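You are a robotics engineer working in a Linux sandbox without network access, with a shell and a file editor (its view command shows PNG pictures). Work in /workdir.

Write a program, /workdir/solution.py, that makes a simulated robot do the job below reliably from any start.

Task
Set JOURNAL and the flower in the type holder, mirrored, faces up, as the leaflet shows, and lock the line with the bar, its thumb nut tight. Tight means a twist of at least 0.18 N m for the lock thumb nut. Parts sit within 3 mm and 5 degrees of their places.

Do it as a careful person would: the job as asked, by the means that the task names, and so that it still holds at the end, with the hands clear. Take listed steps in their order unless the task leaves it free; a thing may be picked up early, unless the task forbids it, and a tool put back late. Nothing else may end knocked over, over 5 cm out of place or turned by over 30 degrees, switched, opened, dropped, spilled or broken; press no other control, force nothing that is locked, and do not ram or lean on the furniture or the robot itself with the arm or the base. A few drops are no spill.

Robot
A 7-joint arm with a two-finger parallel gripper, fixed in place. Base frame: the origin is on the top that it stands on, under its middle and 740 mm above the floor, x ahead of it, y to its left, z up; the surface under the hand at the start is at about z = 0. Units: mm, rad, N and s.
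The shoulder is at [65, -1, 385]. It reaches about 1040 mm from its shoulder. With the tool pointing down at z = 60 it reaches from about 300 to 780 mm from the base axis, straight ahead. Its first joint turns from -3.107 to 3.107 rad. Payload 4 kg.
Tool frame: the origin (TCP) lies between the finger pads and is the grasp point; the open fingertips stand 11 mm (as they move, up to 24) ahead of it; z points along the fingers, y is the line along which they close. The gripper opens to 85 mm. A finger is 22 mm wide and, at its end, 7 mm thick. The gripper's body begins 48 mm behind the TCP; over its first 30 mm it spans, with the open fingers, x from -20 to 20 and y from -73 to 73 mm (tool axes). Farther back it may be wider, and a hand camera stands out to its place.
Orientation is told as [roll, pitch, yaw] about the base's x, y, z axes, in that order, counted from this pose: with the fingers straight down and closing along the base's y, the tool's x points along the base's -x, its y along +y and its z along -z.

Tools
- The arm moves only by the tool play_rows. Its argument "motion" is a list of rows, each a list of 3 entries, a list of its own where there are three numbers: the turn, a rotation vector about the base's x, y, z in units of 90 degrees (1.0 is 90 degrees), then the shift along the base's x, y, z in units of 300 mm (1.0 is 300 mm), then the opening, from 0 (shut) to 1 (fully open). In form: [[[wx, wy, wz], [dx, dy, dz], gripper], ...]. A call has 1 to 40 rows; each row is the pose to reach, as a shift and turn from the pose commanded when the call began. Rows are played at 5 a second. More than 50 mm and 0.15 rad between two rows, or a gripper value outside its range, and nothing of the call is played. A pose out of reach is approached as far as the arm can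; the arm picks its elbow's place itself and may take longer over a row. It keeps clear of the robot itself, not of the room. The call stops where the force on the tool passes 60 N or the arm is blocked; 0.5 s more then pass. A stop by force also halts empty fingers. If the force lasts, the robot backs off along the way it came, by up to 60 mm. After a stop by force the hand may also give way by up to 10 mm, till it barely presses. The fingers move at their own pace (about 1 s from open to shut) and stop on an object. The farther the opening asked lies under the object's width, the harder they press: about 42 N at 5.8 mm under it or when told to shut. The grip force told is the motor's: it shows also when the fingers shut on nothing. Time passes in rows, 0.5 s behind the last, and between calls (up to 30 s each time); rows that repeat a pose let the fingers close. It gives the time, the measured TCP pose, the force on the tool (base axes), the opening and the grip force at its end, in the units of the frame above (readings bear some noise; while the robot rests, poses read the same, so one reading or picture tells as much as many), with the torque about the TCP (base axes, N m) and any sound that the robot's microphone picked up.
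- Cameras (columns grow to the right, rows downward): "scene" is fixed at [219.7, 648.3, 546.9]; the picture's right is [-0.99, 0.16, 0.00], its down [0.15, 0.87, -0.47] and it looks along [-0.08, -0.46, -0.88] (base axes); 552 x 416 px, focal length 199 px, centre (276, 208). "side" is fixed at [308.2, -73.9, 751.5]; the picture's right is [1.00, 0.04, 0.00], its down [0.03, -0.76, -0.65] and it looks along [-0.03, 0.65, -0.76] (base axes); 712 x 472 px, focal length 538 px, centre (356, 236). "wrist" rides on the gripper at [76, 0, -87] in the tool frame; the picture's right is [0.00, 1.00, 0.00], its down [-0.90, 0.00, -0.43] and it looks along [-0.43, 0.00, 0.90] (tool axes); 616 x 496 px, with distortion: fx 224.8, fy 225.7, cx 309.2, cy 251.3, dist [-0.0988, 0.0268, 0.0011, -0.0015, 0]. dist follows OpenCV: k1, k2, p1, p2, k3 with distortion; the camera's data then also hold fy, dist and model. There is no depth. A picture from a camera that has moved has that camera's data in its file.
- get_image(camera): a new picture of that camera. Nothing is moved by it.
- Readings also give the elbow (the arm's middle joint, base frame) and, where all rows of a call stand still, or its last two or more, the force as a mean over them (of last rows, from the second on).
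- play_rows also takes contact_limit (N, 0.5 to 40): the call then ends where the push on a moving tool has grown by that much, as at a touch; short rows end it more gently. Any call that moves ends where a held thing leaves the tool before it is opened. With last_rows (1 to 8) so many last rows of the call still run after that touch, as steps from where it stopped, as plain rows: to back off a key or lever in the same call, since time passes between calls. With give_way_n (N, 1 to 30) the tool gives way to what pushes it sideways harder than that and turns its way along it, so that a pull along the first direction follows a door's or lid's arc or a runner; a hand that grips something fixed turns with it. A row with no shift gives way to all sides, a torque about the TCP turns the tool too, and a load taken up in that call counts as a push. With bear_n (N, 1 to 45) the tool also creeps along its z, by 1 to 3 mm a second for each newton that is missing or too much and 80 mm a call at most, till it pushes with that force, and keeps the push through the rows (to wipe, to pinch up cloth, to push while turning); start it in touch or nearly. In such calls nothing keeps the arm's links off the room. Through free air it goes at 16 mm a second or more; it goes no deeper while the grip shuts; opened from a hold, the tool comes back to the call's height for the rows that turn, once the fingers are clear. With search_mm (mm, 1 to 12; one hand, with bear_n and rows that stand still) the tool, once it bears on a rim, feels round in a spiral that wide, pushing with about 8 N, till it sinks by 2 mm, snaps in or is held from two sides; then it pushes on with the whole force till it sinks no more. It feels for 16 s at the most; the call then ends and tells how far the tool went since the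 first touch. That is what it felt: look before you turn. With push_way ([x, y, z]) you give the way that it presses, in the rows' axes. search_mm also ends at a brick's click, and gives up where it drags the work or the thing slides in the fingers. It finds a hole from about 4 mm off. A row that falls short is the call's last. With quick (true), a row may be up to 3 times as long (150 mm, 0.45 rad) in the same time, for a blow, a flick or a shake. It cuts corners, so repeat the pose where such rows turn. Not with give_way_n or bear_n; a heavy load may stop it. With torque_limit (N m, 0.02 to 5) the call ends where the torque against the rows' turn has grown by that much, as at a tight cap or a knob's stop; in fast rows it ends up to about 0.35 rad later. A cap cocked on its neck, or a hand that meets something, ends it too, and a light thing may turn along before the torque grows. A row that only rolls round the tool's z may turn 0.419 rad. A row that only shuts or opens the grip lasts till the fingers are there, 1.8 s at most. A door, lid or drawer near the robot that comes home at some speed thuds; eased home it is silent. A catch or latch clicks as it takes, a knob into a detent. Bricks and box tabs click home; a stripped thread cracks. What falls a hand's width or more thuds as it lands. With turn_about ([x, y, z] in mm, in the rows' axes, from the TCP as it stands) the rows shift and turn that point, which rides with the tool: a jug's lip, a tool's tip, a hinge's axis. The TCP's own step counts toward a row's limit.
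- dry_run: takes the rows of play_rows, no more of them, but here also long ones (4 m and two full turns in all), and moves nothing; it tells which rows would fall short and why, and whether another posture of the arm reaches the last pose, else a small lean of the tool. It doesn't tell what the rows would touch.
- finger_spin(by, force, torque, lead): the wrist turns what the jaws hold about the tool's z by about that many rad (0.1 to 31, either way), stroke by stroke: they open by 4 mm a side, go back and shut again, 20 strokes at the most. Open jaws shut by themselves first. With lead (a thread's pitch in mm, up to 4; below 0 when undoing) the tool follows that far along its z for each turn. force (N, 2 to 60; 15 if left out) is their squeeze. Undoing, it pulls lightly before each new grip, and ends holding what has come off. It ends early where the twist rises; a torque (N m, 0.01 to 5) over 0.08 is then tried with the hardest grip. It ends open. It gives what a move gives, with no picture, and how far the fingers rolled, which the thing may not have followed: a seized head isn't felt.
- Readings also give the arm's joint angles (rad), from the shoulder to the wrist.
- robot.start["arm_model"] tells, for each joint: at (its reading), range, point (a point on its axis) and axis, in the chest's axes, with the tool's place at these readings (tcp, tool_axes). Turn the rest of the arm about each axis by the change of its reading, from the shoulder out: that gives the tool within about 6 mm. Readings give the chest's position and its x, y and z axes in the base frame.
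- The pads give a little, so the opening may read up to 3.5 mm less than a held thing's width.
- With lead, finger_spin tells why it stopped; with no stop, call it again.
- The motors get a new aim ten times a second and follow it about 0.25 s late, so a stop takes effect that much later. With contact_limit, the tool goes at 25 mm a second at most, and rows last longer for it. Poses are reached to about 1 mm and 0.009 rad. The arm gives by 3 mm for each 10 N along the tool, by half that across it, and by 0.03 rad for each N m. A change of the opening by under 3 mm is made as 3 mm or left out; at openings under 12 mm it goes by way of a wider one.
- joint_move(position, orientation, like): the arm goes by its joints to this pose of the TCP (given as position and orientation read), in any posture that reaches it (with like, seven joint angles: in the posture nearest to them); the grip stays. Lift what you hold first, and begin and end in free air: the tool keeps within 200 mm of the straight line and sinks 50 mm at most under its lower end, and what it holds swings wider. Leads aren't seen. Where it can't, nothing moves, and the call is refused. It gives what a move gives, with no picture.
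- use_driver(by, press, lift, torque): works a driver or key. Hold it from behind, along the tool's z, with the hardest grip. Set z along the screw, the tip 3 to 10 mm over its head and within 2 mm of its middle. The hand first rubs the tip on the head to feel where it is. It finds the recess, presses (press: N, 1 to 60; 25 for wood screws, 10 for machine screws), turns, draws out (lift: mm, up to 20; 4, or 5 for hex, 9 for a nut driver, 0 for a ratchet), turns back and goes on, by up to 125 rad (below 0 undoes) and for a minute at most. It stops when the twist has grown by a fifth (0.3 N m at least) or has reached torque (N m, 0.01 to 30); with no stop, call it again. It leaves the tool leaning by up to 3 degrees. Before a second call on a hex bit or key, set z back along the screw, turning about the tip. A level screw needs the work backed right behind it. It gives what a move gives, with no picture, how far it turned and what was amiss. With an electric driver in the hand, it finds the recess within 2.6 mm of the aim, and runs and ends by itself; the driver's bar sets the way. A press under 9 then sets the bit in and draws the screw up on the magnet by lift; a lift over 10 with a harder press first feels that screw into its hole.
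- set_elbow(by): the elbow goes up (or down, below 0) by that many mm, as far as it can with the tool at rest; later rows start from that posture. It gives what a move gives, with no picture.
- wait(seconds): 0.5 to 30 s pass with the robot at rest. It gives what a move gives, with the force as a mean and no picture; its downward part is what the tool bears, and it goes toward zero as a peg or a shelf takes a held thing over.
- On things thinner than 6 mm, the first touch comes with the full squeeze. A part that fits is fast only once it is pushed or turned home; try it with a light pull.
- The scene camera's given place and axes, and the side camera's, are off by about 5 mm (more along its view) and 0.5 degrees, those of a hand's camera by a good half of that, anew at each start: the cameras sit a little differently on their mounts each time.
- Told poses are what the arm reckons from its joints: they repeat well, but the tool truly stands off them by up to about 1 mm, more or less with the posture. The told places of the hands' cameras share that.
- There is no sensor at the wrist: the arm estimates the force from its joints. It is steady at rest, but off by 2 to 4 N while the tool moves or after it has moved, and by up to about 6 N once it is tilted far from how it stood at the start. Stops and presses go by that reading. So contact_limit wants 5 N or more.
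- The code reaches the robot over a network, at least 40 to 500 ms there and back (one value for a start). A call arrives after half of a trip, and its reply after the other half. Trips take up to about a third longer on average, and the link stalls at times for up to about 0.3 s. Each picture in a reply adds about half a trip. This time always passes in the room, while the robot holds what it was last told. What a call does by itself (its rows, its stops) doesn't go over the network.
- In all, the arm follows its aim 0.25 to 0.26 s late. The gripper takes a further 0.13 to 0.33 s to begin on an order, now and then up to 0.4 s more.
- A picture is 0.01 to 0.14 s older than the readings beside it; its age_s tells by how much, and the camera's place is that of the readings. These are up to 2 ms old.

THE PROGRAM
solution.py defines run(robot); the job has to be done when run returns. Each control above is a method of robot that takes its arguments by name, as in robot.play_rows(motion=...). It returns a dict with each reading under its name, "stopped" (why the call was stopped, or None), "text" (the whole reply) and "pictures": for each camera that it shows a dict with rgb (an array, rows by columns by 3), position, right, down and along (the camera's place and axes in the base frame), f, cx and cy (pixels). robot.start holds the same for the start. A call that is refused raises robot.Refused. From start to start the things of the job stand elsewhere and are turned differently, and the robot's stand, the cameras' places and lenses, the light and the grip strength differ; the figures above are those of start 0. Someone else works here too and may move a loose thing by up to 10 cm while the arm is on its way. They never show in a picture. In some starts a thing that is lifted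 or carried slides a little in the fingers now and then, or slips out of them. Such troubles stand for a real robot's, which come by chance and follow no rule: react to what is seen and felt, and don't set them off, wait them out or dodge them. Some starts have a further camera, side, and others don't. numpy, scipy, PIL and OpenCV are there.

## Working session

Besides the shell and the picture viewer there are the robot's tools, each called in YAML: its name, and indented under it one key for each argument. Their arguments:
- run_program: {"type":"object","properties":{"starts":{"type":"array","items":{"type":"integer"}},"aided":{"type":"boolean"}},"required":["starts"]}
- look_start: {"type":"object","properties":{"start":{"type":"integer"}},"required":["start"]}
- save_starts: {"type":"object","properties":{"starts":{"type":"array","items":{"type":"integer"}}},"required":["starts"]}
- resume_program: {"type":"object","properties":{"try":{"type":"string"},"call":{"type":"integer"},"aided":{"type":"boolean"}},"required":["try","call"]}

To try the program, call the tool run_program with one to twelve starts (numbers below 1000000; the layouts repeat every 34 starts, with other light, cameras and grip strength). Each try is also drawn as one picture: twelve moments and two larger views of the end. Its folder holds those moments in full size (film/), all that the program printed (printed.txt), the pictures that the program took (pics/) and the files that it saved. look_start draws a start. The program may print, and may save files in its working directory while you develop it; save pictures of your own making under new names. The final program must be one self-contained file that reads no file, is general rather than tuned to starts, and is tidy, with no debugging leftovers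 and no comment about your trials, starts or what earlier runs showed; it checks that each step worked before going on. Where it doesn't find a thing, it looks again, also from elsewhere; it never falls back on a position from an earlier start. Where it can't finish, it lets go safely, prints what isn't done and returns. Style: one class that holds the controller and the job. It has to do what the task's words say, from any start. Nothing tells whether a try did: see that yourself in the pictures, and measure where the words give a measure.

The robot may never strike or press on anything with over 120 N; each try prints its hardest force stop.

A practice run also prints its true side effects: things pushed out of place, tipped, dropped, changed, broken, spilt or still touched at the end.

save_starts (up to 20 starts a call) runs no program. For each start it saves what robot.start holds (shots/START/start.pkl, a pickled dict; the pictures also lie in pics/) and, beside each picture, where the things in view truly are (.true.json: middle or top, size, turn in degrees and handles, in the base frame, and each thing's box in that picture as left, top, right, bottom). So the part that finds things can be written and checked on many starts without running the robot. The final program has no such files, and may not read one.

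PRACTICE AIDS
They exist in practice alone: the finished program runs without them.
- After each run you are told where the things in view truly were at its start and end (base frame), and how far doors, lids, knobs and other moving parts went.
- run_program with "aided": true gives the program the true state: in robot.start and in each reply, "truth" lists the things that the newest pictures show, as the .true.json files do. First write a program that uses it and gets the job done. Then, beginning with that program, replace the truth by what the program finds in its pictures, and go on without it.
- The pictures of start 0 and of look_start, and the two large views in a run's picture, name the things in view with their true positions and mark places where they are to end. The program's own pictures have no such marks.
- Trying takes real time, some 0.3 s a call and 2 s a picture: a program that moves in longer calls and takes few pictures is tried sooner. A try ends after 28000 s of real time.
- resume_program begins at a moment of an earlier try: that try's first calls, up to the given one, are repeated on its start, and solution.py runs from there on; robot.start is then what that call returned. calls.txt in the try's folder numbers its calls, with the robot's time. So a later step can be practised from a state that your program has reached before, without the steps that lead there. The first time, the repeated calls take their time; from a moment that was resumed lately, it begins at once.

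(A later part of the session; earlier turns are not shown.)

```bash
cd /workdir && sed -n 1,430p core.py
```

```text
"""Sets JOURNAL and the flower in the type holder and locks the line with the bar and its thumb nut."""
from collections import Counter
from contextlib import suppress
from itertools import product
from types import SimpleNamespace as Record

import cv2
import numpy as np
from scipy.ndimage import binary_opening, distance_transform_edt, map_coordinates, maximum_filter
from scipy.optimize import least_squares
from scipy.spatial.transform import Rotation

# ---------------------------------------------------------------- poses (4 x 4, mm)


def wrap(angle):
    return (angle + np.pi) % (2 * np.pi) - np.pi


def pose(at=(0, 0, 0), turn=(0, 0, 0)):
    result = np.eye(4)
    result[:3, :3], result[:3, 3] = Rotation.from_rotvec(turn).as_matrix(), at
    return result


def shift(x=0.0, y=0.0, z=0.0):
    return pose((x, y, z))


def upright(at, yaw):
    return pose(at, (0, 0, yaw))


def hand(at, yaw, lean=0.0):
    """The tool, fingers down, its camera on the side yaw, the fingers leaning toward that side."""
    return upright(at, yaw) @ pose(turn=(0, -lean, 0)) @ pose(turn=(np.pi, 0, 0))


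def apply(frame, points):
    return np.asarray(points, float) @ frame[:3, :3].T + frame[:3, 3]


def turn_of(frame):
    return Rotation.from_matrix(frame[:3, :3]).as_rotvec()


def yaw_of(frame):
    return np.arctan2(frame[1, 0], frame[0, 0])


def distance(a, b):
    return np.linalg.norm((a - b)[:3, 3])


def close_to(frame, others, within=20):
    return any(np.linalg.norm((frame - other)[:2, 3]) < within for other in others)


def raised(frame, by):
    return shift(z=by) @ frame


def blend(a, b, share):
    result = pose(turn=share * turn_of(b @ inv(a))) @ a
    result[:3, 3] = a[:3, 3] + share * (b - a)[:3, 3]
    return result


inv = np.linalg.inv
SHOULDER = np.array([60.0, 0.0, 385.0])
UPPER_ARM, FOREARM, WRIST_BEHIND_TCP = 420.8, 314.5, 309.5


def bearing(point):
    return np.arctan2(point[1] - SHOULDER[1], point[0] - SHOULDER[0])


def wrist_twist(tool):
    """About the angle of the last joint with the elbow up."""
    return wrap(yaw_of(tool) - bearing(apply(tool, (0, 0, -WRIST_BEHIND_TCP))))


def stretch(tool):
    return np.linalg.norm(apply(tool, (0, 0, -WRIST_BEHIND_TCP)) - SHOULDER)


def wrist_bend(tool):
    """About the angle between the forearm and the tool with the elbow up."""
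    wrist, far = apply(tool, (0, 0, -WRIST_BEHIND_TCP)), stretch(tool)
    rise = np.arcsin((wrist - SHOULDER)[2] / far) - np.arccos(np.clip((far ** 2 + FOREARM ** 2 - UPPER_ARM ** 2) / (2 * far * FOREARM), -1, 1))
    return np.arccos(tool[:3, 2] @ (np.cos(rise) * np.cos(bearing(wrist)), np.cos(rise) * np.sin(bearing(wrist)), np.sin(rise)))


def strain(tool):
    """A cost that grows toward the ends of the arm's reach, with room to lift, and of the last joints' ranges."""
    twist, bend, far = abs(wrist_twist(tool)), wrist_bend(tool), stretch(tool)
    near = min(far, stretch(raised(tool, 80)))
    return 0.04 * twist ** 2 + 0.05 * max(0, far - 712, 280 - near) + 3 * max(0, bend - 1.6) + 10 * (twist > 2.75 or near < 250 or far > 730)


# ---------------------------------------------------------------- the things, in their own frames


def box(x, y, z):
    return np.array([[a, b, c] for a in x for b in y for c in z], float)


def block(length, width, height, margin=0):
    x, y = length / 2 + margin, width / 2 + margin
    return box((-x, x), (-y, y), (0, height))


def ring(radius, z, x=0.0, y=0.0, count=24):
    t = np.arange(count) * 2 * np.pi / count
    return np.c_[x + radius * np.cos(t), y + radius * np.sin(t), np.full(count, z)]


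def drum(radius, first, last):
    return apply(pose((0, 0, 12.25), (0, np.pi / 2, 0)), np.vstack([ring(radius, first), ring(radius, last)]))


def arc(radius, x, y, first, last):
    return [(x + radius * np.cos(t), y + radius * np.sin(t)) for t in np.radians(np.linspace(first, last, 13))]


def type_shape(width, lines=(), dots=()):
    body = block(width, 17, 23)
    gold = [np.vstack([ring(1.4, 23, *a, 8), ring(1.4, 23, *b, 8)]) for line in lines for a, b in zip(line, line[1:])]
    gold += [ring(radius, 23, x, y) for radius, x, y in dots]
    blobs = [(body, BRASS), (body[1::2], FACE)] + [(points, GOLD) for points in gold]
    return Record(size=(width, 17, 23), half=(width / 2 + 1, 9.5), level=23, weights=(0.5, 0.5, 6), blobs=blobs)


def fallen_shape(size, colour, weights, on_side=False):
    """A part that has fallen over; a type on its side has its face toward +x."""
    return Record(size=size, half=(size[0] / 2 + 14, size[1] / 2 + 7), level=size[2], weights=weights, on_side=on_side,
                  blobs=[(block(*size), colour)])


def face(shape, weights):
    return Record(half=(shape.size[0] / 2 - 0.3, 8.2), level=shape.level, weights=weights, blobs=shape.blobs)


def hole(radius, level):
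    return Record(half=(radius + 4.4, radius + 3.6), level=level, weights=(0, 0, 1), blobs=[(ring(radius, level), (0, 0, -0.2))])


# Pictures are compared in tints: log red/green, log green/blue and a little log brightness, against the background's.
TINT = np.array([[1, -1, 0], [0, 1, -1], [0, 0.15, 0]], np.float32).T
WOOD, STEEL, LABEL, NAVY = (0.22, 0.08, -0.17), (-0.06, -0.15, -0.07), (0.02, 0, -0.02), (-0.22, -0.42, -0.17)
BEECH, BRASS, FACE, GOLD = (0.14, 0.1, -0.04), (0.25, 0.48, -0.11), (-0.11, -0.18, -0.11), (-0.05, 0.33, 0.08)

# The holder's x runs from the stud to the closed end; the label lies on its -y side.
HOLDER = Record(half=(128, 44), level=28, weights=(1, 1, 1), blobs=[
    (box((-119.5, 119.5), (-34.6, 34.6), (0, 28)), WOOD), (box((26, 100.3), (-31.2, -18.9), (28,)), LABEL),
    (box((-94.2, -30.3), (-15, 15), (28, 43)), STEEL), (box((-30.3, 103.2), (-15, 15), (28, 50)), STEEL)])
CASE = Record(half=(112, 95), level=11, weights=(1, 0, 0), blobs=[(box((-100, 100), (-82.5, 82.5), (0, 11)), BEECH)])
SHAPES = {
    "J": type_shape(11.1, [[(-2.55, 5.6)] + arc(3, 0.45, -2.6, 180, 360)]),
    "O": type_shape(16.4, [arc(5.7, 0, 0, 0, 180), arc(5.7, 0, 0, 180, 360)]),
    "U": type_shape(15, [[(-5, 5.7)] + arc(5, 0, -0.9, 180, 360) + [(5, 5.7)]]),
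    "R": type_shape(14, [[(4.3, -5.7), (4.3, 5.5)] + arc(3, -1.3, 2.5, 90, 270) + [(4.3, -0.5)], [(-0.5, -0.5), (-4.3, -6)]]),
    "N": type_shape(15.7, [[(-5.3, 5.7), (-5.3, -5.7), (5.3, 5.7), (5.3, -5.7)]]),
    "A": type_shape(17.3, [[(-6.3, -5.9), (0, 5.5), (6.3, -5.9)], [(-4.4, -2.6), (4.4, -2.6)]]),
    "L": type_shape(12, [[(2.6, 5.7), (2.6, -5.7), (-4.1, -5.7)]]),
    "flower": type_shape(19, dots=[(1.75, 0, 0)] + [(2.25, x, y) for x, y, _ in ring(4.9, 0, count=6)]),
    "D": type_shape(14, [[(4.4, -5.7), (4.4, 5.7)] + arc(5.7, 0.7, 0, 90, 270) + [(4.4, -5.7)]]),
    "E": type_shape(13, [[(-3.7, 5.7), (3.7, 5.7), (3.7, -5.7), (-3.7, -5.7)], [(-2.5, 0), (3.7, 0)]]),
    "T": type_shape(13, [[(-4.6, 5.7), (4.6, 5.7)], [(0, 5.7), (0, -5.7)]]),
    "bar": Record(size=(59.5, 16.6, 9), half=(37, 15), level=9, weights=(1, 1, 0.5), blobs=[
        (box((-29.75, 29.75), (-8.3, 8.3), (0, 9)), NAVY), (ring(3.3, 9, -10), (-0.05, -0.15, -0.25))]),
    "nut": Record(size=(24.5, 24.5, 12), half=(19, 19), level=12, weights=(1, 1, 0.4), blobs=[
        (ring(12.25, 12), (-0.04, -0.14, -0.03)), (ring(3.1, 12), (-0.01, -0.05, -0.22))]),
}
LINE = ["J", "O", "U", "R", "N", "A", "L", "flower"]
SPARES = ["D", "E", "T"]
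TYPES = LINE + SPARES
# Fallen things go by their kind and size; which letter a fallen type bears is seen once it stands again.
FALLEN = {("type", size): fallen_shape(size, BRASS, (0, 1, 0.7), size[2] < 23)
          for width in (15, 11, 13, 17, 19) for size in ((21, 17, width), (21, width, 17), (width, 17, 23))}
FALLEN["bar", (9, 59.5, 16.6)] = fallen_shape((9, 59.5, 16.6), NAVY, (1, 1, 0.5))
ASKEW, NUT_ON_RIM, NUT_OVERTURNED = ("type", (17, 17, 23)), ("nut", (12, 24.5, 24.5)), ("overturned nut", (24.5, 24.5, 12))
FALLEN.update({name: fallen_shape(name[1], STEEL, (1, 1, 0.4), name == NUT_OVERTURNED) for name in (NUT_ON_RIM, NUT_OVERTURNED)})
FALLEN[NUT_ON_RIM].blobs = [(drum(9.75, -6, -3), STEEL), (drum(12.25, -3, 6), STEEL)]  # the boss, its underside, toward -x
SHAPES.update(FALLEN)
# How parts look between the fingers, and in the channel, where their outlines are lost.
IN_HAND = {name: face(SHAPES[name], (0, 1, 1.5)) for name in LINE}
IN_HAND.update(bar=hole(3.3, 9), nut=hole(3.1, 12))
FACES = {name: face(SHAPES[name], (0.5, 0.5, 6)) for name in TYPES}
SYMMETRY = {"O": np.pi / 2, "N": np.pi, "flower": np.pi}
FLOOR, STUD, STUD_TOP = 40, -70.2, 60
BAR_HOLE = shift(-10)
SEATS = {name: shift(x, 0, FLOOR) for name, x in zip(LINE + ["bar"], (87.1, 73.3, 57.4, 42.8, 27.7, 10.9, -3.9, -19.5, STUD + 9.9))}
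SEATS["nut"] = shift(STUD, 0, FLOOR + 9)
HOLDER_BOXES = [(0, 0, (239, 69.2, 28)), (36.5, 0, (133.6, 30, 50)), (-62.2, 0, (64, 30, 43)), (STUD, 0, (6, 6, STUD_TOP))]
CASE_BOXES = [(0, 0, (200, 165, 5)), (97, 0, (6, 165, 11)), (-97, 0, (6, 165, 11)), (0, 79.5, (200, 6, 11)), (0, -79.5, (200, 6, 11))]
ROBOT_PLATE = (shift(12.5, 45, 82), (220, 366, 26))  # it overhangs the table, so far above and below its middle
MAP_REACH, MAP_STEP = 1000, 5
CLEARANCE = 10
TIGHT = 0.19  # N m
HOVER = shift(-25, 0, -75)

# ---------------------------------------------------------------- grasps


def tip_reach(opening):
    return np.interp(opening, (0, 25, 35, 60, 85), (24, 23.6, 22.8, 18.6, 11))


def hand_points(opening):
    """Points all over the outside of the hand, in the tool's frame."""
    y, tip, across = opening / 2, tip_reach(opening), np.linspace(-11, 11, 5)
    fingers = [box(across, (y, y + 4, y + 7), (tip,)), box(across, (y, y + 13), tip - np.array([9, 18, 27])),
               box((-15, 0, 15), (y + 20,), (tip - 35,)), box((-18, 0, 18), (min(y + 32, 70), min(y + 43, 73)), (tip - 50, tip - 75))]
    fingers = np.vstack(fingers)
    camera, wrist = box((-55, -20, 40, 70, 100), (-40, 0, 40), (-82, -125)), [ring(50, z, count=8) for z in (-190, -260, -340)]
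    return np.vstack([fingers, fingers * [1, -1, 1], camera, *wrist])


def overhang(name, tool):
    """How far the fingers stand out beyond the face of a type that is to meet its neighbour."""
    return apply(tool, box((-11, 11), (0,), (12, 24)))[:, 0].max() - SHAPES[name].size[0] / 2


def plain_grasps(name):
    """Ways to take a part, in its own frame; with those that fit it can go straight to its seat."""
    length, width, tall = SHAPES[name].size
    height = 12.5 if name in TYPES else 4 if name == "bar" else max(3, tall - 17)
    for turn in degrees(0, 345, 15) if name == "nut" else degrees(0, 270, 90):
        lengthwise = name != "nut" and abs(np.sin(turn)) > 0.5
        span = length if lengthwise else width
        for lean in 0.05 * np.arange(-14, 15):
            tool, slight = hand((0, 0, 0), 0, lean), abs(lean) < 0.16
            tips = apply(tool, box((-11, 11), (0,), (tip_reach(span),)))
            low = tips[tips[:, 2].argmin()]
            x = -tips[:, 0].mean() if slight else -low[0] - 4 * np.sign(lean)
            tool = upright((0, 0, 0), turn) @ shift(x, 0, height - low[2]) @ tool
            if name == "bar" and not lengthwise:
                tool = BAR_HOLE @ tool
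            if slight and not lengthwise and name in LINE[1:]:
                tool = shift(-overhang(name, tool) - 1) @ tool
            fits = not lengthwise and {"bar": slight, "nut": lean == 0}.get(name, name not in FALLEN)
            yield Record(tool=tool, cost=2 * abs(lean), span=span, opening=span + 16, fits=fits, rough=False, tipped=np.eye(4))


def rough_grasps(name):
    """Ways to get any hold of a part that lies against something, so as to put it down in the open."""
    length, width, tall = SHAPES[name].size
    for turn, side, height in product(degrees(0, 345, 15), (0, 7, -7), (3, 11.5)):
        span = length * abs(np.sin(turn)) + width * abs(np.cos(turn))
        if height < tall - 1 and span < 30:
            tool = hand((0, 0, height), turn) @ shift(side, 0, -tip_reach(span))
            cost = 1.2 + 0.05 * abs(side) + 0.5 * abs(np.sin(2 * turn)) + 2 / (tall - height)
            yield Record(tool=tool, cost=cost, span=span, opening=span + 22, fits=False, rough=True, tipped=np.eye(4))


def righting_grasps(name):
    """Ways to take a fallen part and tip it over its -x edge, with the fingertips off the table before and after."""
    shape = FALLEN[name]
    length, width, tall = shape.size
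    angle, ways = (np.pi / 2, [(np.pi, 0.92, 0), (0, -0.65, 0)]) if shape.on_side else (0.92, [(0, 0, 0), (np.pi, 0.46, 0)])
    if name == NUT_OVERTURNED:
        ways = [(np.pi, 1.05, spin) for spin in degrees(0, 330, 30)]
    for turn, lean, spin in ways:
        z = 2.5 + 11 * np.sin(abs(lean)) if lean else tall / 2 - 4
        x = (2.5 + 11 * np.sin(angle - abs(lean)) - z * np.cos(angle)) / np.sin(angle) - length / 2
        spun = upright((0, 0, 0), spin)
        yield Record(tool=spun @ hand((x, 0, z), turn, lean) @ shift(z=-tip_reach(width)), cost=0, span=width, opening=width + 16,
                     fits=True, rough=False, tipped=pose((-length / 2, 0, 0), (0, -angle, 0)) @ shift(length / 2) @ inv(spun))


def grasps(name):
    return [*plain_grasps(name), *rough_grasps(name), *(righting_grasps(name) if name in FALLEN else ())]


# ---------------------------------------------------------------- pictures


def project(view, points, camera=None):
    q = apply(inv(view.camera if camera is None else camera), points)
    depth = np.maximum(q[..., 2], 0.42 * np.linalg.norm(q, axis=-1))
    x, y = q[..., 0] / depth, q[..., 1] / depth
    k1, k2, p1, p2, k3 = view.dist
    r = x * x + y * y
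    gain = 1 + r * (k1 + r * (k2 + r * k3))
    bent = [x * gain + 2 * p1 * x * y + p2 * (r + 2 * x * x), y * gain + p1 * (r + 2 * y * y) + 2 * p2 * x * y]
    return np.stack(bent, -1) * view.focal + view.centre


def clear_of_hand(view, pixels):
    u, v = pixels[..., 0], pixels[..., 1]
    return (u > 2) & (u < 613) & (v > 3) & (v < view.last_row + 0.4 * np.maximum(abs(u - 309) - 90, 0))


def flatten(view, image, plane, half, step):
    """Resamples an image onto the x-y plane of a frame; also tells which cells the camera sees."""
    x, y = np.meshgrid(*(np.arange(-round(h / step), round(h / step) + 1) * step for h in half))
    pixels = project(view, apply(plane, np.stack([x, y, 0 * x], -1))).astype(np.float32)
    return cv2.remap(image, pixels, None, cv2.INTER_CUBIC, borderMode=cv2.BORDER_REPLICATE), clear_of_hand(view, pixels)


def render(shape, eye, step):
    """How a shape, seen from the point eye, should look in the plane at its level."""
    size = np.round(np.array(shape.half) / step).astype(int)
    pattern = np.zeros((3 * (2 * size[1] + 1), 3 * (2 * size[0] + 1), 3), np.float32)
    for points, colour in shape.blobs:
        flat = eye[:2] + (points[:, :2] - eye[:2]) * ((shape.level - eye[2]) / (points[:, 2:] - eye[2]))
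        corners = np.round(16 * (3 * (flat / step + size) + 1)).astype(np.int32)
        cv2.fillConvexPoly(pattern, cv2.convexHull(corners), colour, shift=4)
    return cv2.GaussianBlur(pattern, (0, 0), 2.5)[1::3, 1::3] * np.float32(shape.weights)


def softened(view, shape, near, step):
    pixel = distance(view.camera, near) / view.focal[0]
    return cv2.GaussianBlur(view.tint, (0, 0), max(0.3, 0.4 * step / pixel)) * np.float32(shape.weights)


def match(view, shape, near, reach, step, turns, count=1):
    """The best poses of a shape within reach of the pose near, turned about its z by one of the turns."""
    image, found = softened(view, shape, near, step), []
    for turn in turns:
        frame = near @ pose(turn=(0, 0, turn))
        pattern = render(shape, (inv(frame) @ view.camera)[:3, 3], step)
        flat, seen = flatten(view, image, frame @ shift(z=shape.level), np.array(shape.half) + reach, step)
        score = cv2.matchTemplate(flat, pattern, cv2.TM_CCOEFF_NORMED)
        h, w = pattern.shape[0] // 2, pattern.shape[1] // 2
        score[cv2.blur(seen.astype(np.float32), pattern.shape[1::-1])[h:-h, w:-w] < 0.9] = -1
        for _ in range(count):
            r, c = np.unravel_index(score.argmax(), score.shape)
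            found.append(Record(score=score[r, c], pose=frame @ shift((c - score.shape[1] // 2) * step, (r - score.shape[0] // 2) * step)))
            cv2.circle(score, (int(c), int(r)), min(h, w) * 2, -1, -1)
    best = []
    for f in sorted(found, key=lambda f: -f.score):
        if len(best) < count and all(distance(f.pose, b.pose) > 2 * min(shape.half) for b in best):
            best.append(f)
    return best


def refine(views, shape, near, freedom, step=0.5):
    """Polishes a match; freedom tells by how much it may shift (mm) and turn (rad) about the middle of its top."""
    freedom = np.array(freedom, float)
    free, top = freedom > 0, near @ shift(z=shape.level)
    images = [softened(view, shape, near, step) for view in views]

    def unit(image):
        image = (image - image.mean((0, 1))).ravel().astype(float)
        return image / (np.linalg.norm(image) + 1e-9)

    def plane(x):
        change = np.zeros(6)
        change[free] = x * freedom[free]
        return top @ pose(change[:3], change[3:])

    def residuals(x):
        return np.concatenate([unit(flatten(view, image, plane(x), shape.half, step)[0]) - pattern
                               for view, image, pattern in zip(views, images, patterns)] + [0.02 * x])

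    def slopes(x):
        return np.array([residuals(x + e) - residuals(x - e) for e in 0.03 * np.eye(len(x))]).T / 0.06

    x = np.zeros(free.sum())
    for _ in range(2):
        patterns = [unit(render(shape, (inv(plane(x)) @ view.camera)[:3, 3] + (0, 0, shape.level), step)) for view in views]
        fit = least_squares(residuals, x, slopes, max_nfev=12, xtol=1e-3, ftol=1e-4)
        x = fit.x
    return Record(score=1 - fit.cost / len(views), pose=plane(x) @ shift(z=-shape.level))


def degrees(first, last, step):
    return np.radians(np.arange(first, last + step / 2, step))


def spot_holder(view):
    below = shift(*view.camera[:2, 3])
    turns = np.r_[degrees(-8, 8, 2), degrees(172, 188, 2)]
    found = [match(view, HOLDER, f.pose, 40, 2.5, turns)[0] for f in match(view, HOLDER, below, 500, 7, degrees(0, 175, 7.5), 3)]
    return max(found, key=lambda f: f.score * (250 < np.linalg.norm(f.pose[:2, 3]) < 800))


def brass_spots(view, near, reach, table):
    """Places on the table, round the point near, above which brass shows."""
    flat, seen = flatten(view, view.tint[..., 1], shift(*near[:2, 3], 22), (reach, reach), 2)
    brass = cv2.GaussianBlur(flat, (0, 0), 2) - table[1]
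    peaks = np.argwhere((brass == maximum_filter(brass, 9)) & (brass > 0.2) & seen)
    return [shift(*(near[:2, 3] + 2 * peak[::-1] - reach)) for peak in peaks]


def read_types(view, spots):
    """The types that stand at these spots: name and pose."""
    found = []
    for spot in spots:
        guesses = [(name, match(view, SHAPES[name], spot, 15, 0.9, degrees(0, 345, 15))[0]) for name in TYPES]
        for name, guess in sorted(guesses, key=lambda g: -g[1].score)[:3]:
            f = refine([view], SHAPES[name], guess.pose, (3, 3, 0, 0, 0, 0.3), 0.8)
            found.append(((f.score + refine([view], FACES[name], f.pose, (1, 1, 0, 0, 0, 0.1), 0.8).score) / 2, name, f.pose))
    types = {}
    for score, name, place in sorted(found, key=lambda f: -f[0]):
        if score > 0.7 and name not in types and all(distance(place, other) > 10 for other in types.values()):
            types[name] = place
    return types


def face_to_front(views, shape, place, table, like):
    """The pose of a type on its side with the less brassy of its ends toward +x; in doubt, the one turned like another pose."""
    length, width, tall = shape.size

    def brassiness(way):
        end = way @ pose((length / 2, 0, tall / 2), (0, np.pi / 2, 0))
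        view = max(views, key=lambda v: (inv(end) @ v.camera)[2, 3])
        if (inv(end) @ view.camera)[2, 3] < 60:
            return 0.5
        tints = flatten(view, view.tint, end, (tall / 2 - 2, width / 2 - 2), 0.5)[0] - table
        return np.percentile(tints @ (1, 0.5, 0), 35)

    return min((place, place @ upright((0, 0, 0), np.pi)), key=lambda way: brassiness(way) - 0.02 * way[:3, 0] @ like[:3, 0])


def stands_out(view, name, place, table):
    """Whether the middle of a part at that place differs from the table in tint as it should; the nut mirrors the room."""
    top = flatten(view, view.tint[..., 1], place @ shift(z=SHAPES[name].level), (5, 5), 1)[0]
    return (np.median(top) - table[1]) / SHAPES[name].blobs[0][1][1] > (0.2 if "nut" in name else 0.55)


def holder_edges():
    """Points, outward normals and the sign of the change in brightness: the top's outline, the label, the screws."""
    points, normals, signs = [], [], []
    for (x0, x1), (y0, y1), z, sign in (((-119.55, 119.55), (-34.6, 34.6), 27.5, 1), ((26, 100.3), (-31.2, -18.9), 28.1, -1)):
        corners = np.array([[x0, y0, z], [x1, y0, z], [x1, y1, z], [x0, y1, z]])
        for a, b in zip(corners, np.roll(corners, -1, 0)):
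            length = np.linalg.norm(b - a)
```

```bash
cd /workdir && sed -n 430,850p core.py
```

```text
            length = np.linalg.norm(b - a)
            count = int(1.3 * np.sqrt(length))
            points.append(a + np.outer(np.linspace(3, length - 3, count), (b - a) / length))
            normals.append(np.tile(np.cross(b - a, (0, 0, 1)) / length, (count, 1)))
            signs += [sign] * count
    for x, y, z in box((-107.05, 107.05), (-25, 25), (29.2,)):
        points.append(ring(3.76, z, x, y, 12))
        normals.append(ring(1, 0, count=12))
        signs += [0] * 12
    return np.vstack(points), np.vstack(normals), np.array(signs)


def find_edges(view, camera, points, normals, signs, reach):
    """For each point the strongest edge within reach pixels along its normal: pixel, direction, whether there is one."""
    pixels = project(view, points, camera)
    along = project(view, points + 0.1 * np.cross(normals, (0, 0, 1)), camera) - pixels
    across = along[:, ::-1] * [1, -1] / np.linalg.norm(along, axis=1, keepdims=True)
    across *= np.sign(((project(view, points + normals, camera) - pixels) * across).sum(1, keepdims=True))
    steps = np.arange(-reach - 0.5, reach + 0.51, 0.25)
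    u, v = np.moveaxis(pixels[:, None] + steps[:, None] * across[:, None], -1, 0)
    image = cv2.GaussianBlur(view.rgb.astype(np.float32), (0, 0), 0.5)
    profile = np.stack([map_coordinates(image[..., k], [v, u], order=3) for k in range(3)], -1)
    change, steps = profile[:, 4:] - profile[:, :-4], steps[2:-2]
    slope = np.linalg.norm(change, axis=-1) * (change[..., 1] * signs[:, None] >= 0)
    peaks = slope[:, 1:-1] * (slope[:, 1:-1] >= slope[:, :-2]) * (slope[:, 1:-1] > slope[:, 2:])
    best = (peaks * np.exp(-(steps[1:-1] / reach) ** 2)).argmax(1)
    a, b, c = (slope[np.arange(len(points)), best + k] for k in range(3))
    offset = steps[best + 1] + 0.125 * (a - c) / np.minimum(a - 2 * b + c, -1e-6)
    return pixels + offset[:, None] * across, across, clear_of_hand(view, pixels) & (peaks.max(1) > 12)


def fit_holder(views, holder):
    """Fits the holder's pose and the error of the camera's mount to the holder's edges in views from above."""
    points, normals, signs = holder_edges()
    spread = np.r_[20, 20, 0.5, 0.1, [5] * 3, [0.008] * 3, ([0.4] * 3 + [0.001] * 3) * len(views)]

    def unpack(x):
        x = x * spread
        mount = pose(x[4:7], x[7:10])
        return holder @ upright(x[:3], x[3]), mount, [v.told @ mount @ pose(e[:3], e[3:]) for v, e in zip(views, x[10:].reshape(-1, 6))]

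    def misses(x):
        frame, _, cameras = unpack(x)
        return np.concatenate([((project(v, apply(frame, points[ok]), camera) - pixels[ok]) * across[ok]).sum(1)
                               for v, camera, (pixels, across, ok) in zip(views, cameras, edges)])

    def residuals(x):
        r = misses(x) / (0.15 * reach)
        return np.r_[np.sign(r) * np.sqrt(2 * np.log1p(r * r / 2)), x]

    x = np.zeros(len(spread))
    for reach in (18, 9, 4, 2.5, 1.5):
        frame, _, cameras = unpack(x)
        edges = [find_edges(v, camera, apply(frame, points), normals @ frame[:3, :3].T, signs, reach) for v, camera in zip(views, cameras)]
        for _, _, ok in edges:
            ok &= (signs > 0) | (reach < 5)
        x = least_squares(residuals, x, max_nfev=10).x
    frame, mount, _ = unpack(x)
    return frame, mount, (abs(misses(x)) < 0.6).sum() / (len(views) * len(points))


class Failure(Exception):
    """The job cannot go on."""


class Slip(Exception):
    """The part has left the fingers."""


class Blocked(Exception):
    """The held part could not be taken where it was meant to go."""


class Typesetter:
    def __init__(self, robot):
        self.robot = robot
        self.reading = robot.start
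        self.tool = self.measured()
        self.grip = 1.0
        self.mount_error = np.eye(4)
        self.mount = np.eye(4)
        self.pictures = 0
        self.holder = self.case = self.held = None
        self.places = {}  # where each part was last seen
        self.homes = {}  # where each type was first seen
        self.done = set()  # the parts seen in their seats
        self.lost = None  # near where something has to be looked for
        self.laid = np.eye(4)  # how a fallen part was last put down
        self.dismissed = []  # places where a closer look found nothing to take
        self.doubted = []  # places where a close look did not show the part that was expected
        self.failed = []  # poses of the tool at which a grasp has failed
        self.line_checked = True
        self.toppled = False  # whether a type has been stood up again: an O may then stand crosswise
        self.tries = Counter()  # how often each part has been handled
        self.bare = np.zeros((2 * MAP_REACH // MAP_STEP + 1,) * 2, bool)
        self.seen = self.bare.copy()

    # ------------------------------------------------------------ moving and looking

    def measured(self):
        turn = Rotation.from_euler("xyz", self.reading["orientation"]).as_rotvec()
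        return pose(self.reading["position"], turn) @ pose(turn=(0, np.pi, 0))

    def rows(self, poses, grip):
        return [[list(turn_of(p @ inv(self.tool)) / (np.pi / 2)), list((p - self.tool)[:3, 3] / 300), grip] for p in poses]

    def path(self, goals, step):
        """Poses from the tool through the goals; the hand turns the way that keeps the last joint off its ends."""
        poses, start, joint = [], self.tool, self.reading["joint angles"][6]
        for goal in goals:
            swing = wrist_twist(goal) - joint - wrap(wrist_twist(start) - joint)
            spin = swing + wrap(yaw_of(goal) - yaw_of(start) - swing)
            unspun = goal.copy()
            unspun[:3, :3] = (upright((0, 0, 0), -spin) @ goal)[:3, :3]
            angle = np.hypot(spin, np.linalg.norm(turn_of(unspun @ inv(start))))
            count = int(max(distance(goal, start) / step, angle / 0.135)) + 1
            for share in np.arange(1, count + 1) / count:
                p = blend(start, unspun, share)
                p[:3, :3] = (upright((0, 0, 0), share * spin) @ p)[:3, :3]
                poses.append(p)
            start, joint = goal, wrist_twist(goal)
        return poses

    def play(self, poses, **options):
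        """One call of rows; tells whether it ran to its end."""
        self.reading = self.robot.play_rows(motion=self.rows(poses, self.grip), **options)
        stopped = self.reading["stopped"] or "out of reach" in self.reading["text"]
        self.tool = self.measured() if stopped else poses[-1]
        if self.held is not None and self.reading["opening"] < self.span - 5:
            raise Slip
        return not stopped

    def move(self, *goals, step=45, grip=None, **options):
        """Moves through the goals and tells whether the tool got there."""
        self.grip = self.grip if grip is None else grip
        poses = self.path(goals, step) + [goals[-1]]
        return all(self.play(poses[first:first + 40], **options) for first in range(0, len(poses), 40))

    def go(self, *goals, **options):
        """A move through free air. The arm dodges its own stand, and goes back where it meets anything else."""
        start = self.tool
        for attempt in range(4):
            if self.move(*goals, **options) or distance(self.tool, goals[-1]) < 2:
                self.tool = blend(self.tool, self.measured(), 0.25)
                return True
            if "robot's body" not in self.reading["text"]:
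                if self.reading["stopped"] and not self.move(start):
                    self.move(start)
                break
            goals = goals[int(np.argmin([distance(g, self.tool) for g in goals])):]
            if attempt % 2:
                self.reading = self.robot.set_elbow(by=-30)
                self.tool = self.measured()
            else:
                corners = apply(ROBOT_PLATE[0], block(*ROBOT_PLATE[1]))[:, :2]
                away = self.tool[:2, 3] - np.clip(self.tool[:2, 3], corners.min(0), corners.max(0))
                aside = shift(*30 * away / max(np.linalg.norm(away), 1))
                goals = [aside @ g for g in (self.tool, *goals[:-1])] + [goals[-1]]
        return False

    def travel(self, goal, **options):
        """Takes the empty hand to a pose, over whatever stands on the way."""
        lift = 0
        if self.holder is not None:
            needed, load = self.headroom(None, 280), hand_points(85 * self.grip)
            lift = max(needed(tool, load) for tool in self.path([goal], 10))
        while lift > 0 and not all(255 < stretch(p) < 728 and p[2, 3] < 300 for p in (raised(self.tool, lift), raised(goal, lift))):
            lift -= 10
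        return self.go(*[raised(self.tool, lift), raised(goal, lift)] * int(lift > 0), goal, **options)

    def unwind(self, beyond=1.2):
        """Takes the arm back to its usual posture, elbow up, where leaning or work near the base has twisted it out of that."""
        def twisted():
            joints = self.reading["joint angles"]
            return max(abs(wrap(joints[6] - wrist_twist(self.tool))), abs(joints[2]), abs(joints[4]) - 0.4) > beyond

        side = bearing(self.holder[:3, 3])
        at = apply(upright(SHOULDER * [1, 1, 0], side), (340, 0, 320))
        if twisted():
            self.travel(hand(at, side + wrist_twist(self.tool)))
        if twisted() and self.tool[2, 3] > 300:
            with suppress(self.robot.Refused):
                self.reading = self.robot.joint_move(position=list(at), orientation=[0, 0, wrap(side + np.pi)], like=[side, 0, 0, 2, 0, 1, 0])
                self.tool = self.measured()

    def feel(self, goal, step=3):
        """A slow move that ends at a touch; tells whether there was one."""
        return not self.move(goal, step=step, contact_limit=6.5)

        self.move(self.tool, grip=min(opening / 85, 1))

    def reachable(self, *goals):
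        poses = self.path(goals, 60)
        return "every row is in reach" in self.robot.dry_run(motion=self.rows(poses[::-(len(poses) // 40 + 1)][::-1], self.grip))["text"]

    def look(self, between_fingers=False):
        picture = self.robot.get_image(camera="wrist")["pictures"]["wrist"]
        axes = Rotation.from_matrix(np.array([picture[k] for k in ("right", "down", "along")]).T)
        told = pose(picture["position"], axes.as_rotvec())
        self.pictures += 1
        self.mount = blend(self.mount, inv(self.measured()) @ told, 1 / self.pictures)
        return Record(rgb=picture["rgb"], tint=np.log(picture["rgb"].astype(np.float32) + 12) @ TINT, told=told,
                      camera=told @ self.mount_error, tool=told @ inv(self.mount), last_row=400 if between_fingers else 272, dist=picture["dist"],
                      focal=np.array([picture["f"], picture["fy"]]), centre=np.array([picture["cx"], picture["cy"]]))

    def over(self, point, height, yaw=None, ahead=76):
        """A pose at that height with the point in front of the fingers, leaning as far as the arm's reach needs."""
        yaw = bearing(point) if yaw is None else yaw
        for lean in sorted(np.arange(-0.7, 0.71, 0.05), key=abs):
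            tool = hand(point, yaw, lean) @ shift(-ahead, 0, -height)
            if 275 < stretch(tool) < 715:
                return tool
        return hand(point, yaw) @ shift(-ahead, 0, -height)

    # ------------------------------------------------------------ the holder

    def locate_holder(self):
        """Looks round from close to the base, clear of the walls, then measures the holder and the camera's mount."""
        side = bearing(self.tool[:3, 3])
        joint = self.reading["joint angles"][6]
        self.travel(upright(self.tool[:3, 3], -np.sign(joint)) @ pose(turn=turn_of(self.tool)))
        for swing, yaw in ((0, 0), (0, 0.9), (0, -0.9), (-0.5, -0.9), (0.5, 0.9), (-1.0, -0.9), (1.0, 0.9)):
            at = apply(upright(SHOULDER * [1, 1, 0], side + swing), (340, 0, 320))
            self.travel(hand(at, side + swing + yaw, 0.2))
            found = spot_holder(self.look())
            if found.score > 0.72 and self.measure_holder(found.pose):
                return
        raise Failure("the type holder was not found")

    def measure_holder(self, holder):
        yaw = yaw_of(holder)
        yaw += np.pi * (abs(wrap(yaw - bearing(holder[:3, 3]))) > 1.7)
        twist = wrap(yaw - bearing(holder[:3, 3]))
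        self.travel(hand(holder[:3, 3], yaw) @ shift(-50, 0, -300))
        overview = self.look()
        found = spot_holder(overview)
        if found.score < 0.75 or distance(found.pose, holder) > 40:
            return False
        holder, views = match(overview, HOLDER, found.pose, 6, 1.2, degrees(-2, 2, 0.5))[0].pose, []
        for turn, back, height in ((0, 55, 190), (1.5, 76, 140), (1.5, 76, 110), (-1.5, 76, 110)):
            turn = np.clip(turn, -2.2 - twist, 2.2 - twist)
            self.travel(hand(apply(holder, (0, -8, 0)), yaw + turn) @ shift(-back, 0, -height))
            views.append(self.look())
        holder, mount_error, agreement = fit_holder(views, holder)
        if agreement < 0.7:
            return False
        self.holder, self.mount_error, self.work_yaw = holder, mount_error, yaw
        overview.camera = overview.told @ mount_error
        beside = flatten(overview, overview.tint, holder, (160, 80), 5)[0]
        self.table = np.median(beside[np.r_[:5, -5:0]], (0, 1))
        self.map_table(overview)
        for name, turns in (("bar", degrees(0, 170, 10)), ("nut", [0])):
            found = match(overview, SHAPES[name], shift(*overview.camera[:2, 3]), 420, 2, turns)[0]
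            if found.score > 0.82 and self.in_the_open(found.pose):
                self.note(name, found.pose)
        return True

    # ------------------------------------------------------------ what lies where

    def in_channel(self, place, within=5):
        return all(abs((inv(self.holder) @ place)[:2, 3]) < (94, within))

    def level(self, place):
        """The height of what a thing at that place stands on."""
        if all(abs((inv(self.holder) @ place)[:2, 3]) < (119.5, 34.6)):
            return self.holder[2, 3] + (FLOOR if self.in_channel(place, 14) else 28)
        return 5 * (self.case is not None and all(abs((inv(self.case) @ place)[:2, 3]) < (100, 82.5)))

    def note(self, name, place):
        """Keeps a part's place; a type that looks the same when turned is taken to stand as it did, or as its neighbours do."""
        (x, y, z), yaw, level = place[:3, 3], yaw_of(place), self.level(place)
        if name in SYMMETRY:
            others = [self.places[n] for n in SPARES if n in self.places and not self.in_channel(place)]
            like = self.places.get(name, (others + [self.holder])[0])
            yaw += SYMMETRY[name] * np.round(wrap(yaw_of(like) - yaw) / SYMMETRY[name])
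        self.places[name] = upright((x, y, z if z > level + 6 else level), yaw)

    def lose(self, name):
        self.lost = self.places.pop(name)
        self.done.discard(name)

    def seat(self, name):
        return self.homes[name] if name in SPARES else self.holder @ SEATS[name]

    def seated(self, name, slack=1.0):
        """Whether a type is seen in its seat; the oftener it has been slid home, the more the doubt is on the picture."""
        off, slack = inv(self.seat(name)) @ self.places[name], max(slack, min(0.3 + 0.4 * self.tries[name], 1.9))
        if name in SPARES:
            return np.linalg.norm(off[:3, 3]) < 25 and abs(yaw_of(off)) < 0.35
        return np.linalg.norm(off[:3, 3]) < 1.2 * slack and abs(yaw_of(off)) < 0.07 * slack

    def map_table(self, view):
        """Notes where a view shows bare table; a low one, which may look under things, only adds what is new."""
        flat, seen = flatten(view, cv2.GaussianBlur(view.tint, (0, 0), 1.5), np.eye(4), (MAP_REACH,) * 2, MAP_STEP)
        bare = binary_opening(seen & (abs(flat - self.table)[..., :2].max(-1) < 0.035), np.ones((5, 5)))
        self.bare |= bare & (~self.seen | (view.camera[2, 3] > 330))
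        self.seen |= seen

    def look_for_case(self):
        for turn in (0, 0.9, -0.9, 2, -2):
            centre = self.holder @ upright((0, 0, 0), turn) @ shift(250)
            toward = wrap(yaw_of(centre) - self.work_yaw)
            if abs(toward) < 1.5:
                self.travel(hand(apply(centre, (-150, 0, 290)), yaw_of(centre), 0.3))
            else:
                self.travel(hand(apply(centre, (-150, 0, 290)), yaw_of(centre) + np.pi))
            view = self.look()
            self.map_table(view)
            found = match(view, CASE, centre @ shift(z=-centre[2, 3]), 250, 5, degrees(0, 175, 5))[0]
            if found.score > 0.64:
                if self.case is not None and distance(self.case, found.pose) > 20:
                    self.homes.clear()
                self.case = refine([view], CASE, found.pose, (5, 5, 0, 0, 0, 0.1), 2).pose
                return

    def footing(self, view, spot):
        """Where something stands that was seen as if it stood on the table at a spot."""
        higher = blend(spot, view.camera, 33 / view.camera[2, 3])
        spot = higher if self.level(higher) > 5 else spot
        return shift(*spot[:2, 3], self.level(spot))

    def in_the_open(self, spot):
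        """Whether a spot is clear of large unknown things."""
        column, row = self.cells(spot[None, :2, 3])[0]
        return self.unknown_heights()[row, column] < 65

    def note_types(self, view, near, reach):
        """Notes the types that stand round a point and forgets those that have gone."""
        spots = brass_spots(self.without(view, self.done & set(LINE)), near, reach, self.table)
        types = read_types(view, filter(self.in_the_open, (self.footing(view, spot) for spot in spots)))
        for name in sorted(set(TYPES) - self.done | set(SPARES), key=lambda n: n in SYMMETRY):
            if name in types:
                self.note(name, types[name])
                self.homes.setdefault(name, self.places[name])
            elif name in self.places and distance(self.places[name], near) < reach - 10:
                if clear_of_hand(view, project(view, apply(self.places[name], block(20, 20, 23)))).all():
                    del self.places[name]
        self.done -= set(SPARES)
        self.done |= {name for name in SPARES if name in self.places and self.seated(name)}

    def without(self, view, names=None):
        """A view with these parts painted out, or else the standing types and all that is set."""
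        tint = view.tint.copy()
        for name in set(self.done.union(TYPES) if names is None else names) & set(self.places):
            outline = project(view, apply(self.places[name], block(*SHAPES[name].size, 2)))
            cv2.fillConvexPoly(tint, cv2.convexHull(np.round(outline).astype(np.int32)), self.table.tolist())
        return Record(**dict(vars(view), tint=tint))

    def suspects(self, view, names, near):
        """Matches of these shapes in a view, each with the spot where the thing would stand, the likeliest first."""
        view, found = self.without(view), []
        for name in names:
            for f in match(view, SHAPES[name], shift(*near[:2, 3]), 260, 1.5, [0] if name == "nut" else degrees(0, 165, 15), 3):
                f.name, f.spot = name, self.footing(view, f.pose)
                if f.score > 0.6 and stands_out(view, name, f.pose, self.table) and self.in_the_open(f.spot):
                    found.append(f)
        return sorted(found, key=lambda f: -f.score)

    def view_from(self, tools, berth=90):
        """A view from the easiest of these poses that is within reach and clear of other things."""
        needed, load = self.headroom(None, 280, berth), hand_points(85 * self.grip)
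        for tool in sorted(tools, key=strain):
            if strain(tool) < 3 and needed(tool, load) <= 0 and self.reachable(tool) and self.travel(tool):
                return self.look()

    def inspect(self, names, spot):
        """Looks at a spot from above and from both ends of what lies there, and notes which of these shapes it is, if any."""
        tools = [self.over(spot[:3, 3], 105, bearing(spot[:3, 3]) + turn) for turn in degrees(-120, 120, 30)]
        above = self.view_from(tools) or self.view_from(tools, 0)
        if above is None:
            return False
        if names[0] in FALLEN:
            self.note_types(above, spot, 30)
            if any(distance(self.places[name], spot) < 14 for name in TYPES if name in self.places):
                return True
        plain = self.without(above)
        guesses = {name: match(plain, SHAPES[name], spot, 30, 1, [0] if name == "nut" else degrees(0, 170, 10))[0] for name in names}
        best = max(guesses.values(), key=lambda guess: guess.score)
        views, point = [above], (*best.pose[:2, 3], self.level(best.pose))
        for end in (1, -1) if best.score > 0.6 else ():
            views.append(self.view_from(self.over(point, 95, yaw_of(best.pose) + side * np.pi / 2, 60) @ shift(0, 135 * side * end) for side in (1, -1)))
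        views = [view for view in views if view is not None]
        options, plain = [], [self.without(view) for view in views]
        for (name, guess), lift, turn in product(guesses.items(), (0, 14, 28) if point[2] > 5 else (0,), (0,) if names[0] in FALLEN else (0, np.pi)):
            near = upright((*guess.pose[:2, 3], point[2] + lift), yaw_of(guess.pose) + turn)
            options.append((refine(plain, SHAPES[name], near, (4, 4, 6 * (len(views) > 1), 0, 0, 0.3), 0.8), name))
        found, name = max(options, key=lambda option: option[0].score)
        if max(found.score, (found.score + best.score) / 2) < 0.66 or not -8 < found.pose[2, 3] < (70 if point[2] > 5 else 25):
            return False
        on_side = name in FALLEN and FALLEN[name].on_side
        self.note(name, face_to_front(views, SHAPES[name], found.pose, self.table, self.laid) if on_side else found.pose)
        return True

    def lookouts(self, name, lost):
        """Points round which a part may lie, the likeliest first, and the side to look from."""
        if lost is not None:
            yield lost, 0
        if name in TYPES:
            self.look_for_case()
            if self.case is not None:
                yield from ((self.case, 0), (self.case, -1.2))
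        inward = upright(SHOULDER, bearing(self.holder[:3, 3])) @ shift(300)
        points = [self.holder, inward, self.holder @ shift(-150, -130), self.holder @ shift(130, -130), lost]
        points += [(self.holder if lost is None else lost) @ shift(x, y) for x, y, _ in ring(190, 0, count=6)]
        for turn in (0, 1.2, -1.2):
            yield from ((point, turn) for point in points + [self.case] if point is not None)
            self.dismissed.clear()

    def search(self, name):
        """Looks for a part until it is seen standing, or something is seen that has fallen over."""
        kind, lost, self.lost = "type" if name in TYPES else name, self.lost, None
        names = [name] * (kind != "type") + [key for key in FALLEN if key[0] == kind]
        for count, (place, turn) in enumerate(self.lookouts(name, lost)):
            near = shift(*place[:2, 3])
            view = self.view_from([self.over(near[:3, 3], 180, bearing(near[:3, 3]) + turn, 35)])
            if view is None:
                continue
            self.map_table(view)
            if kind == "type":
                self.note_types(view, near, 150)
```

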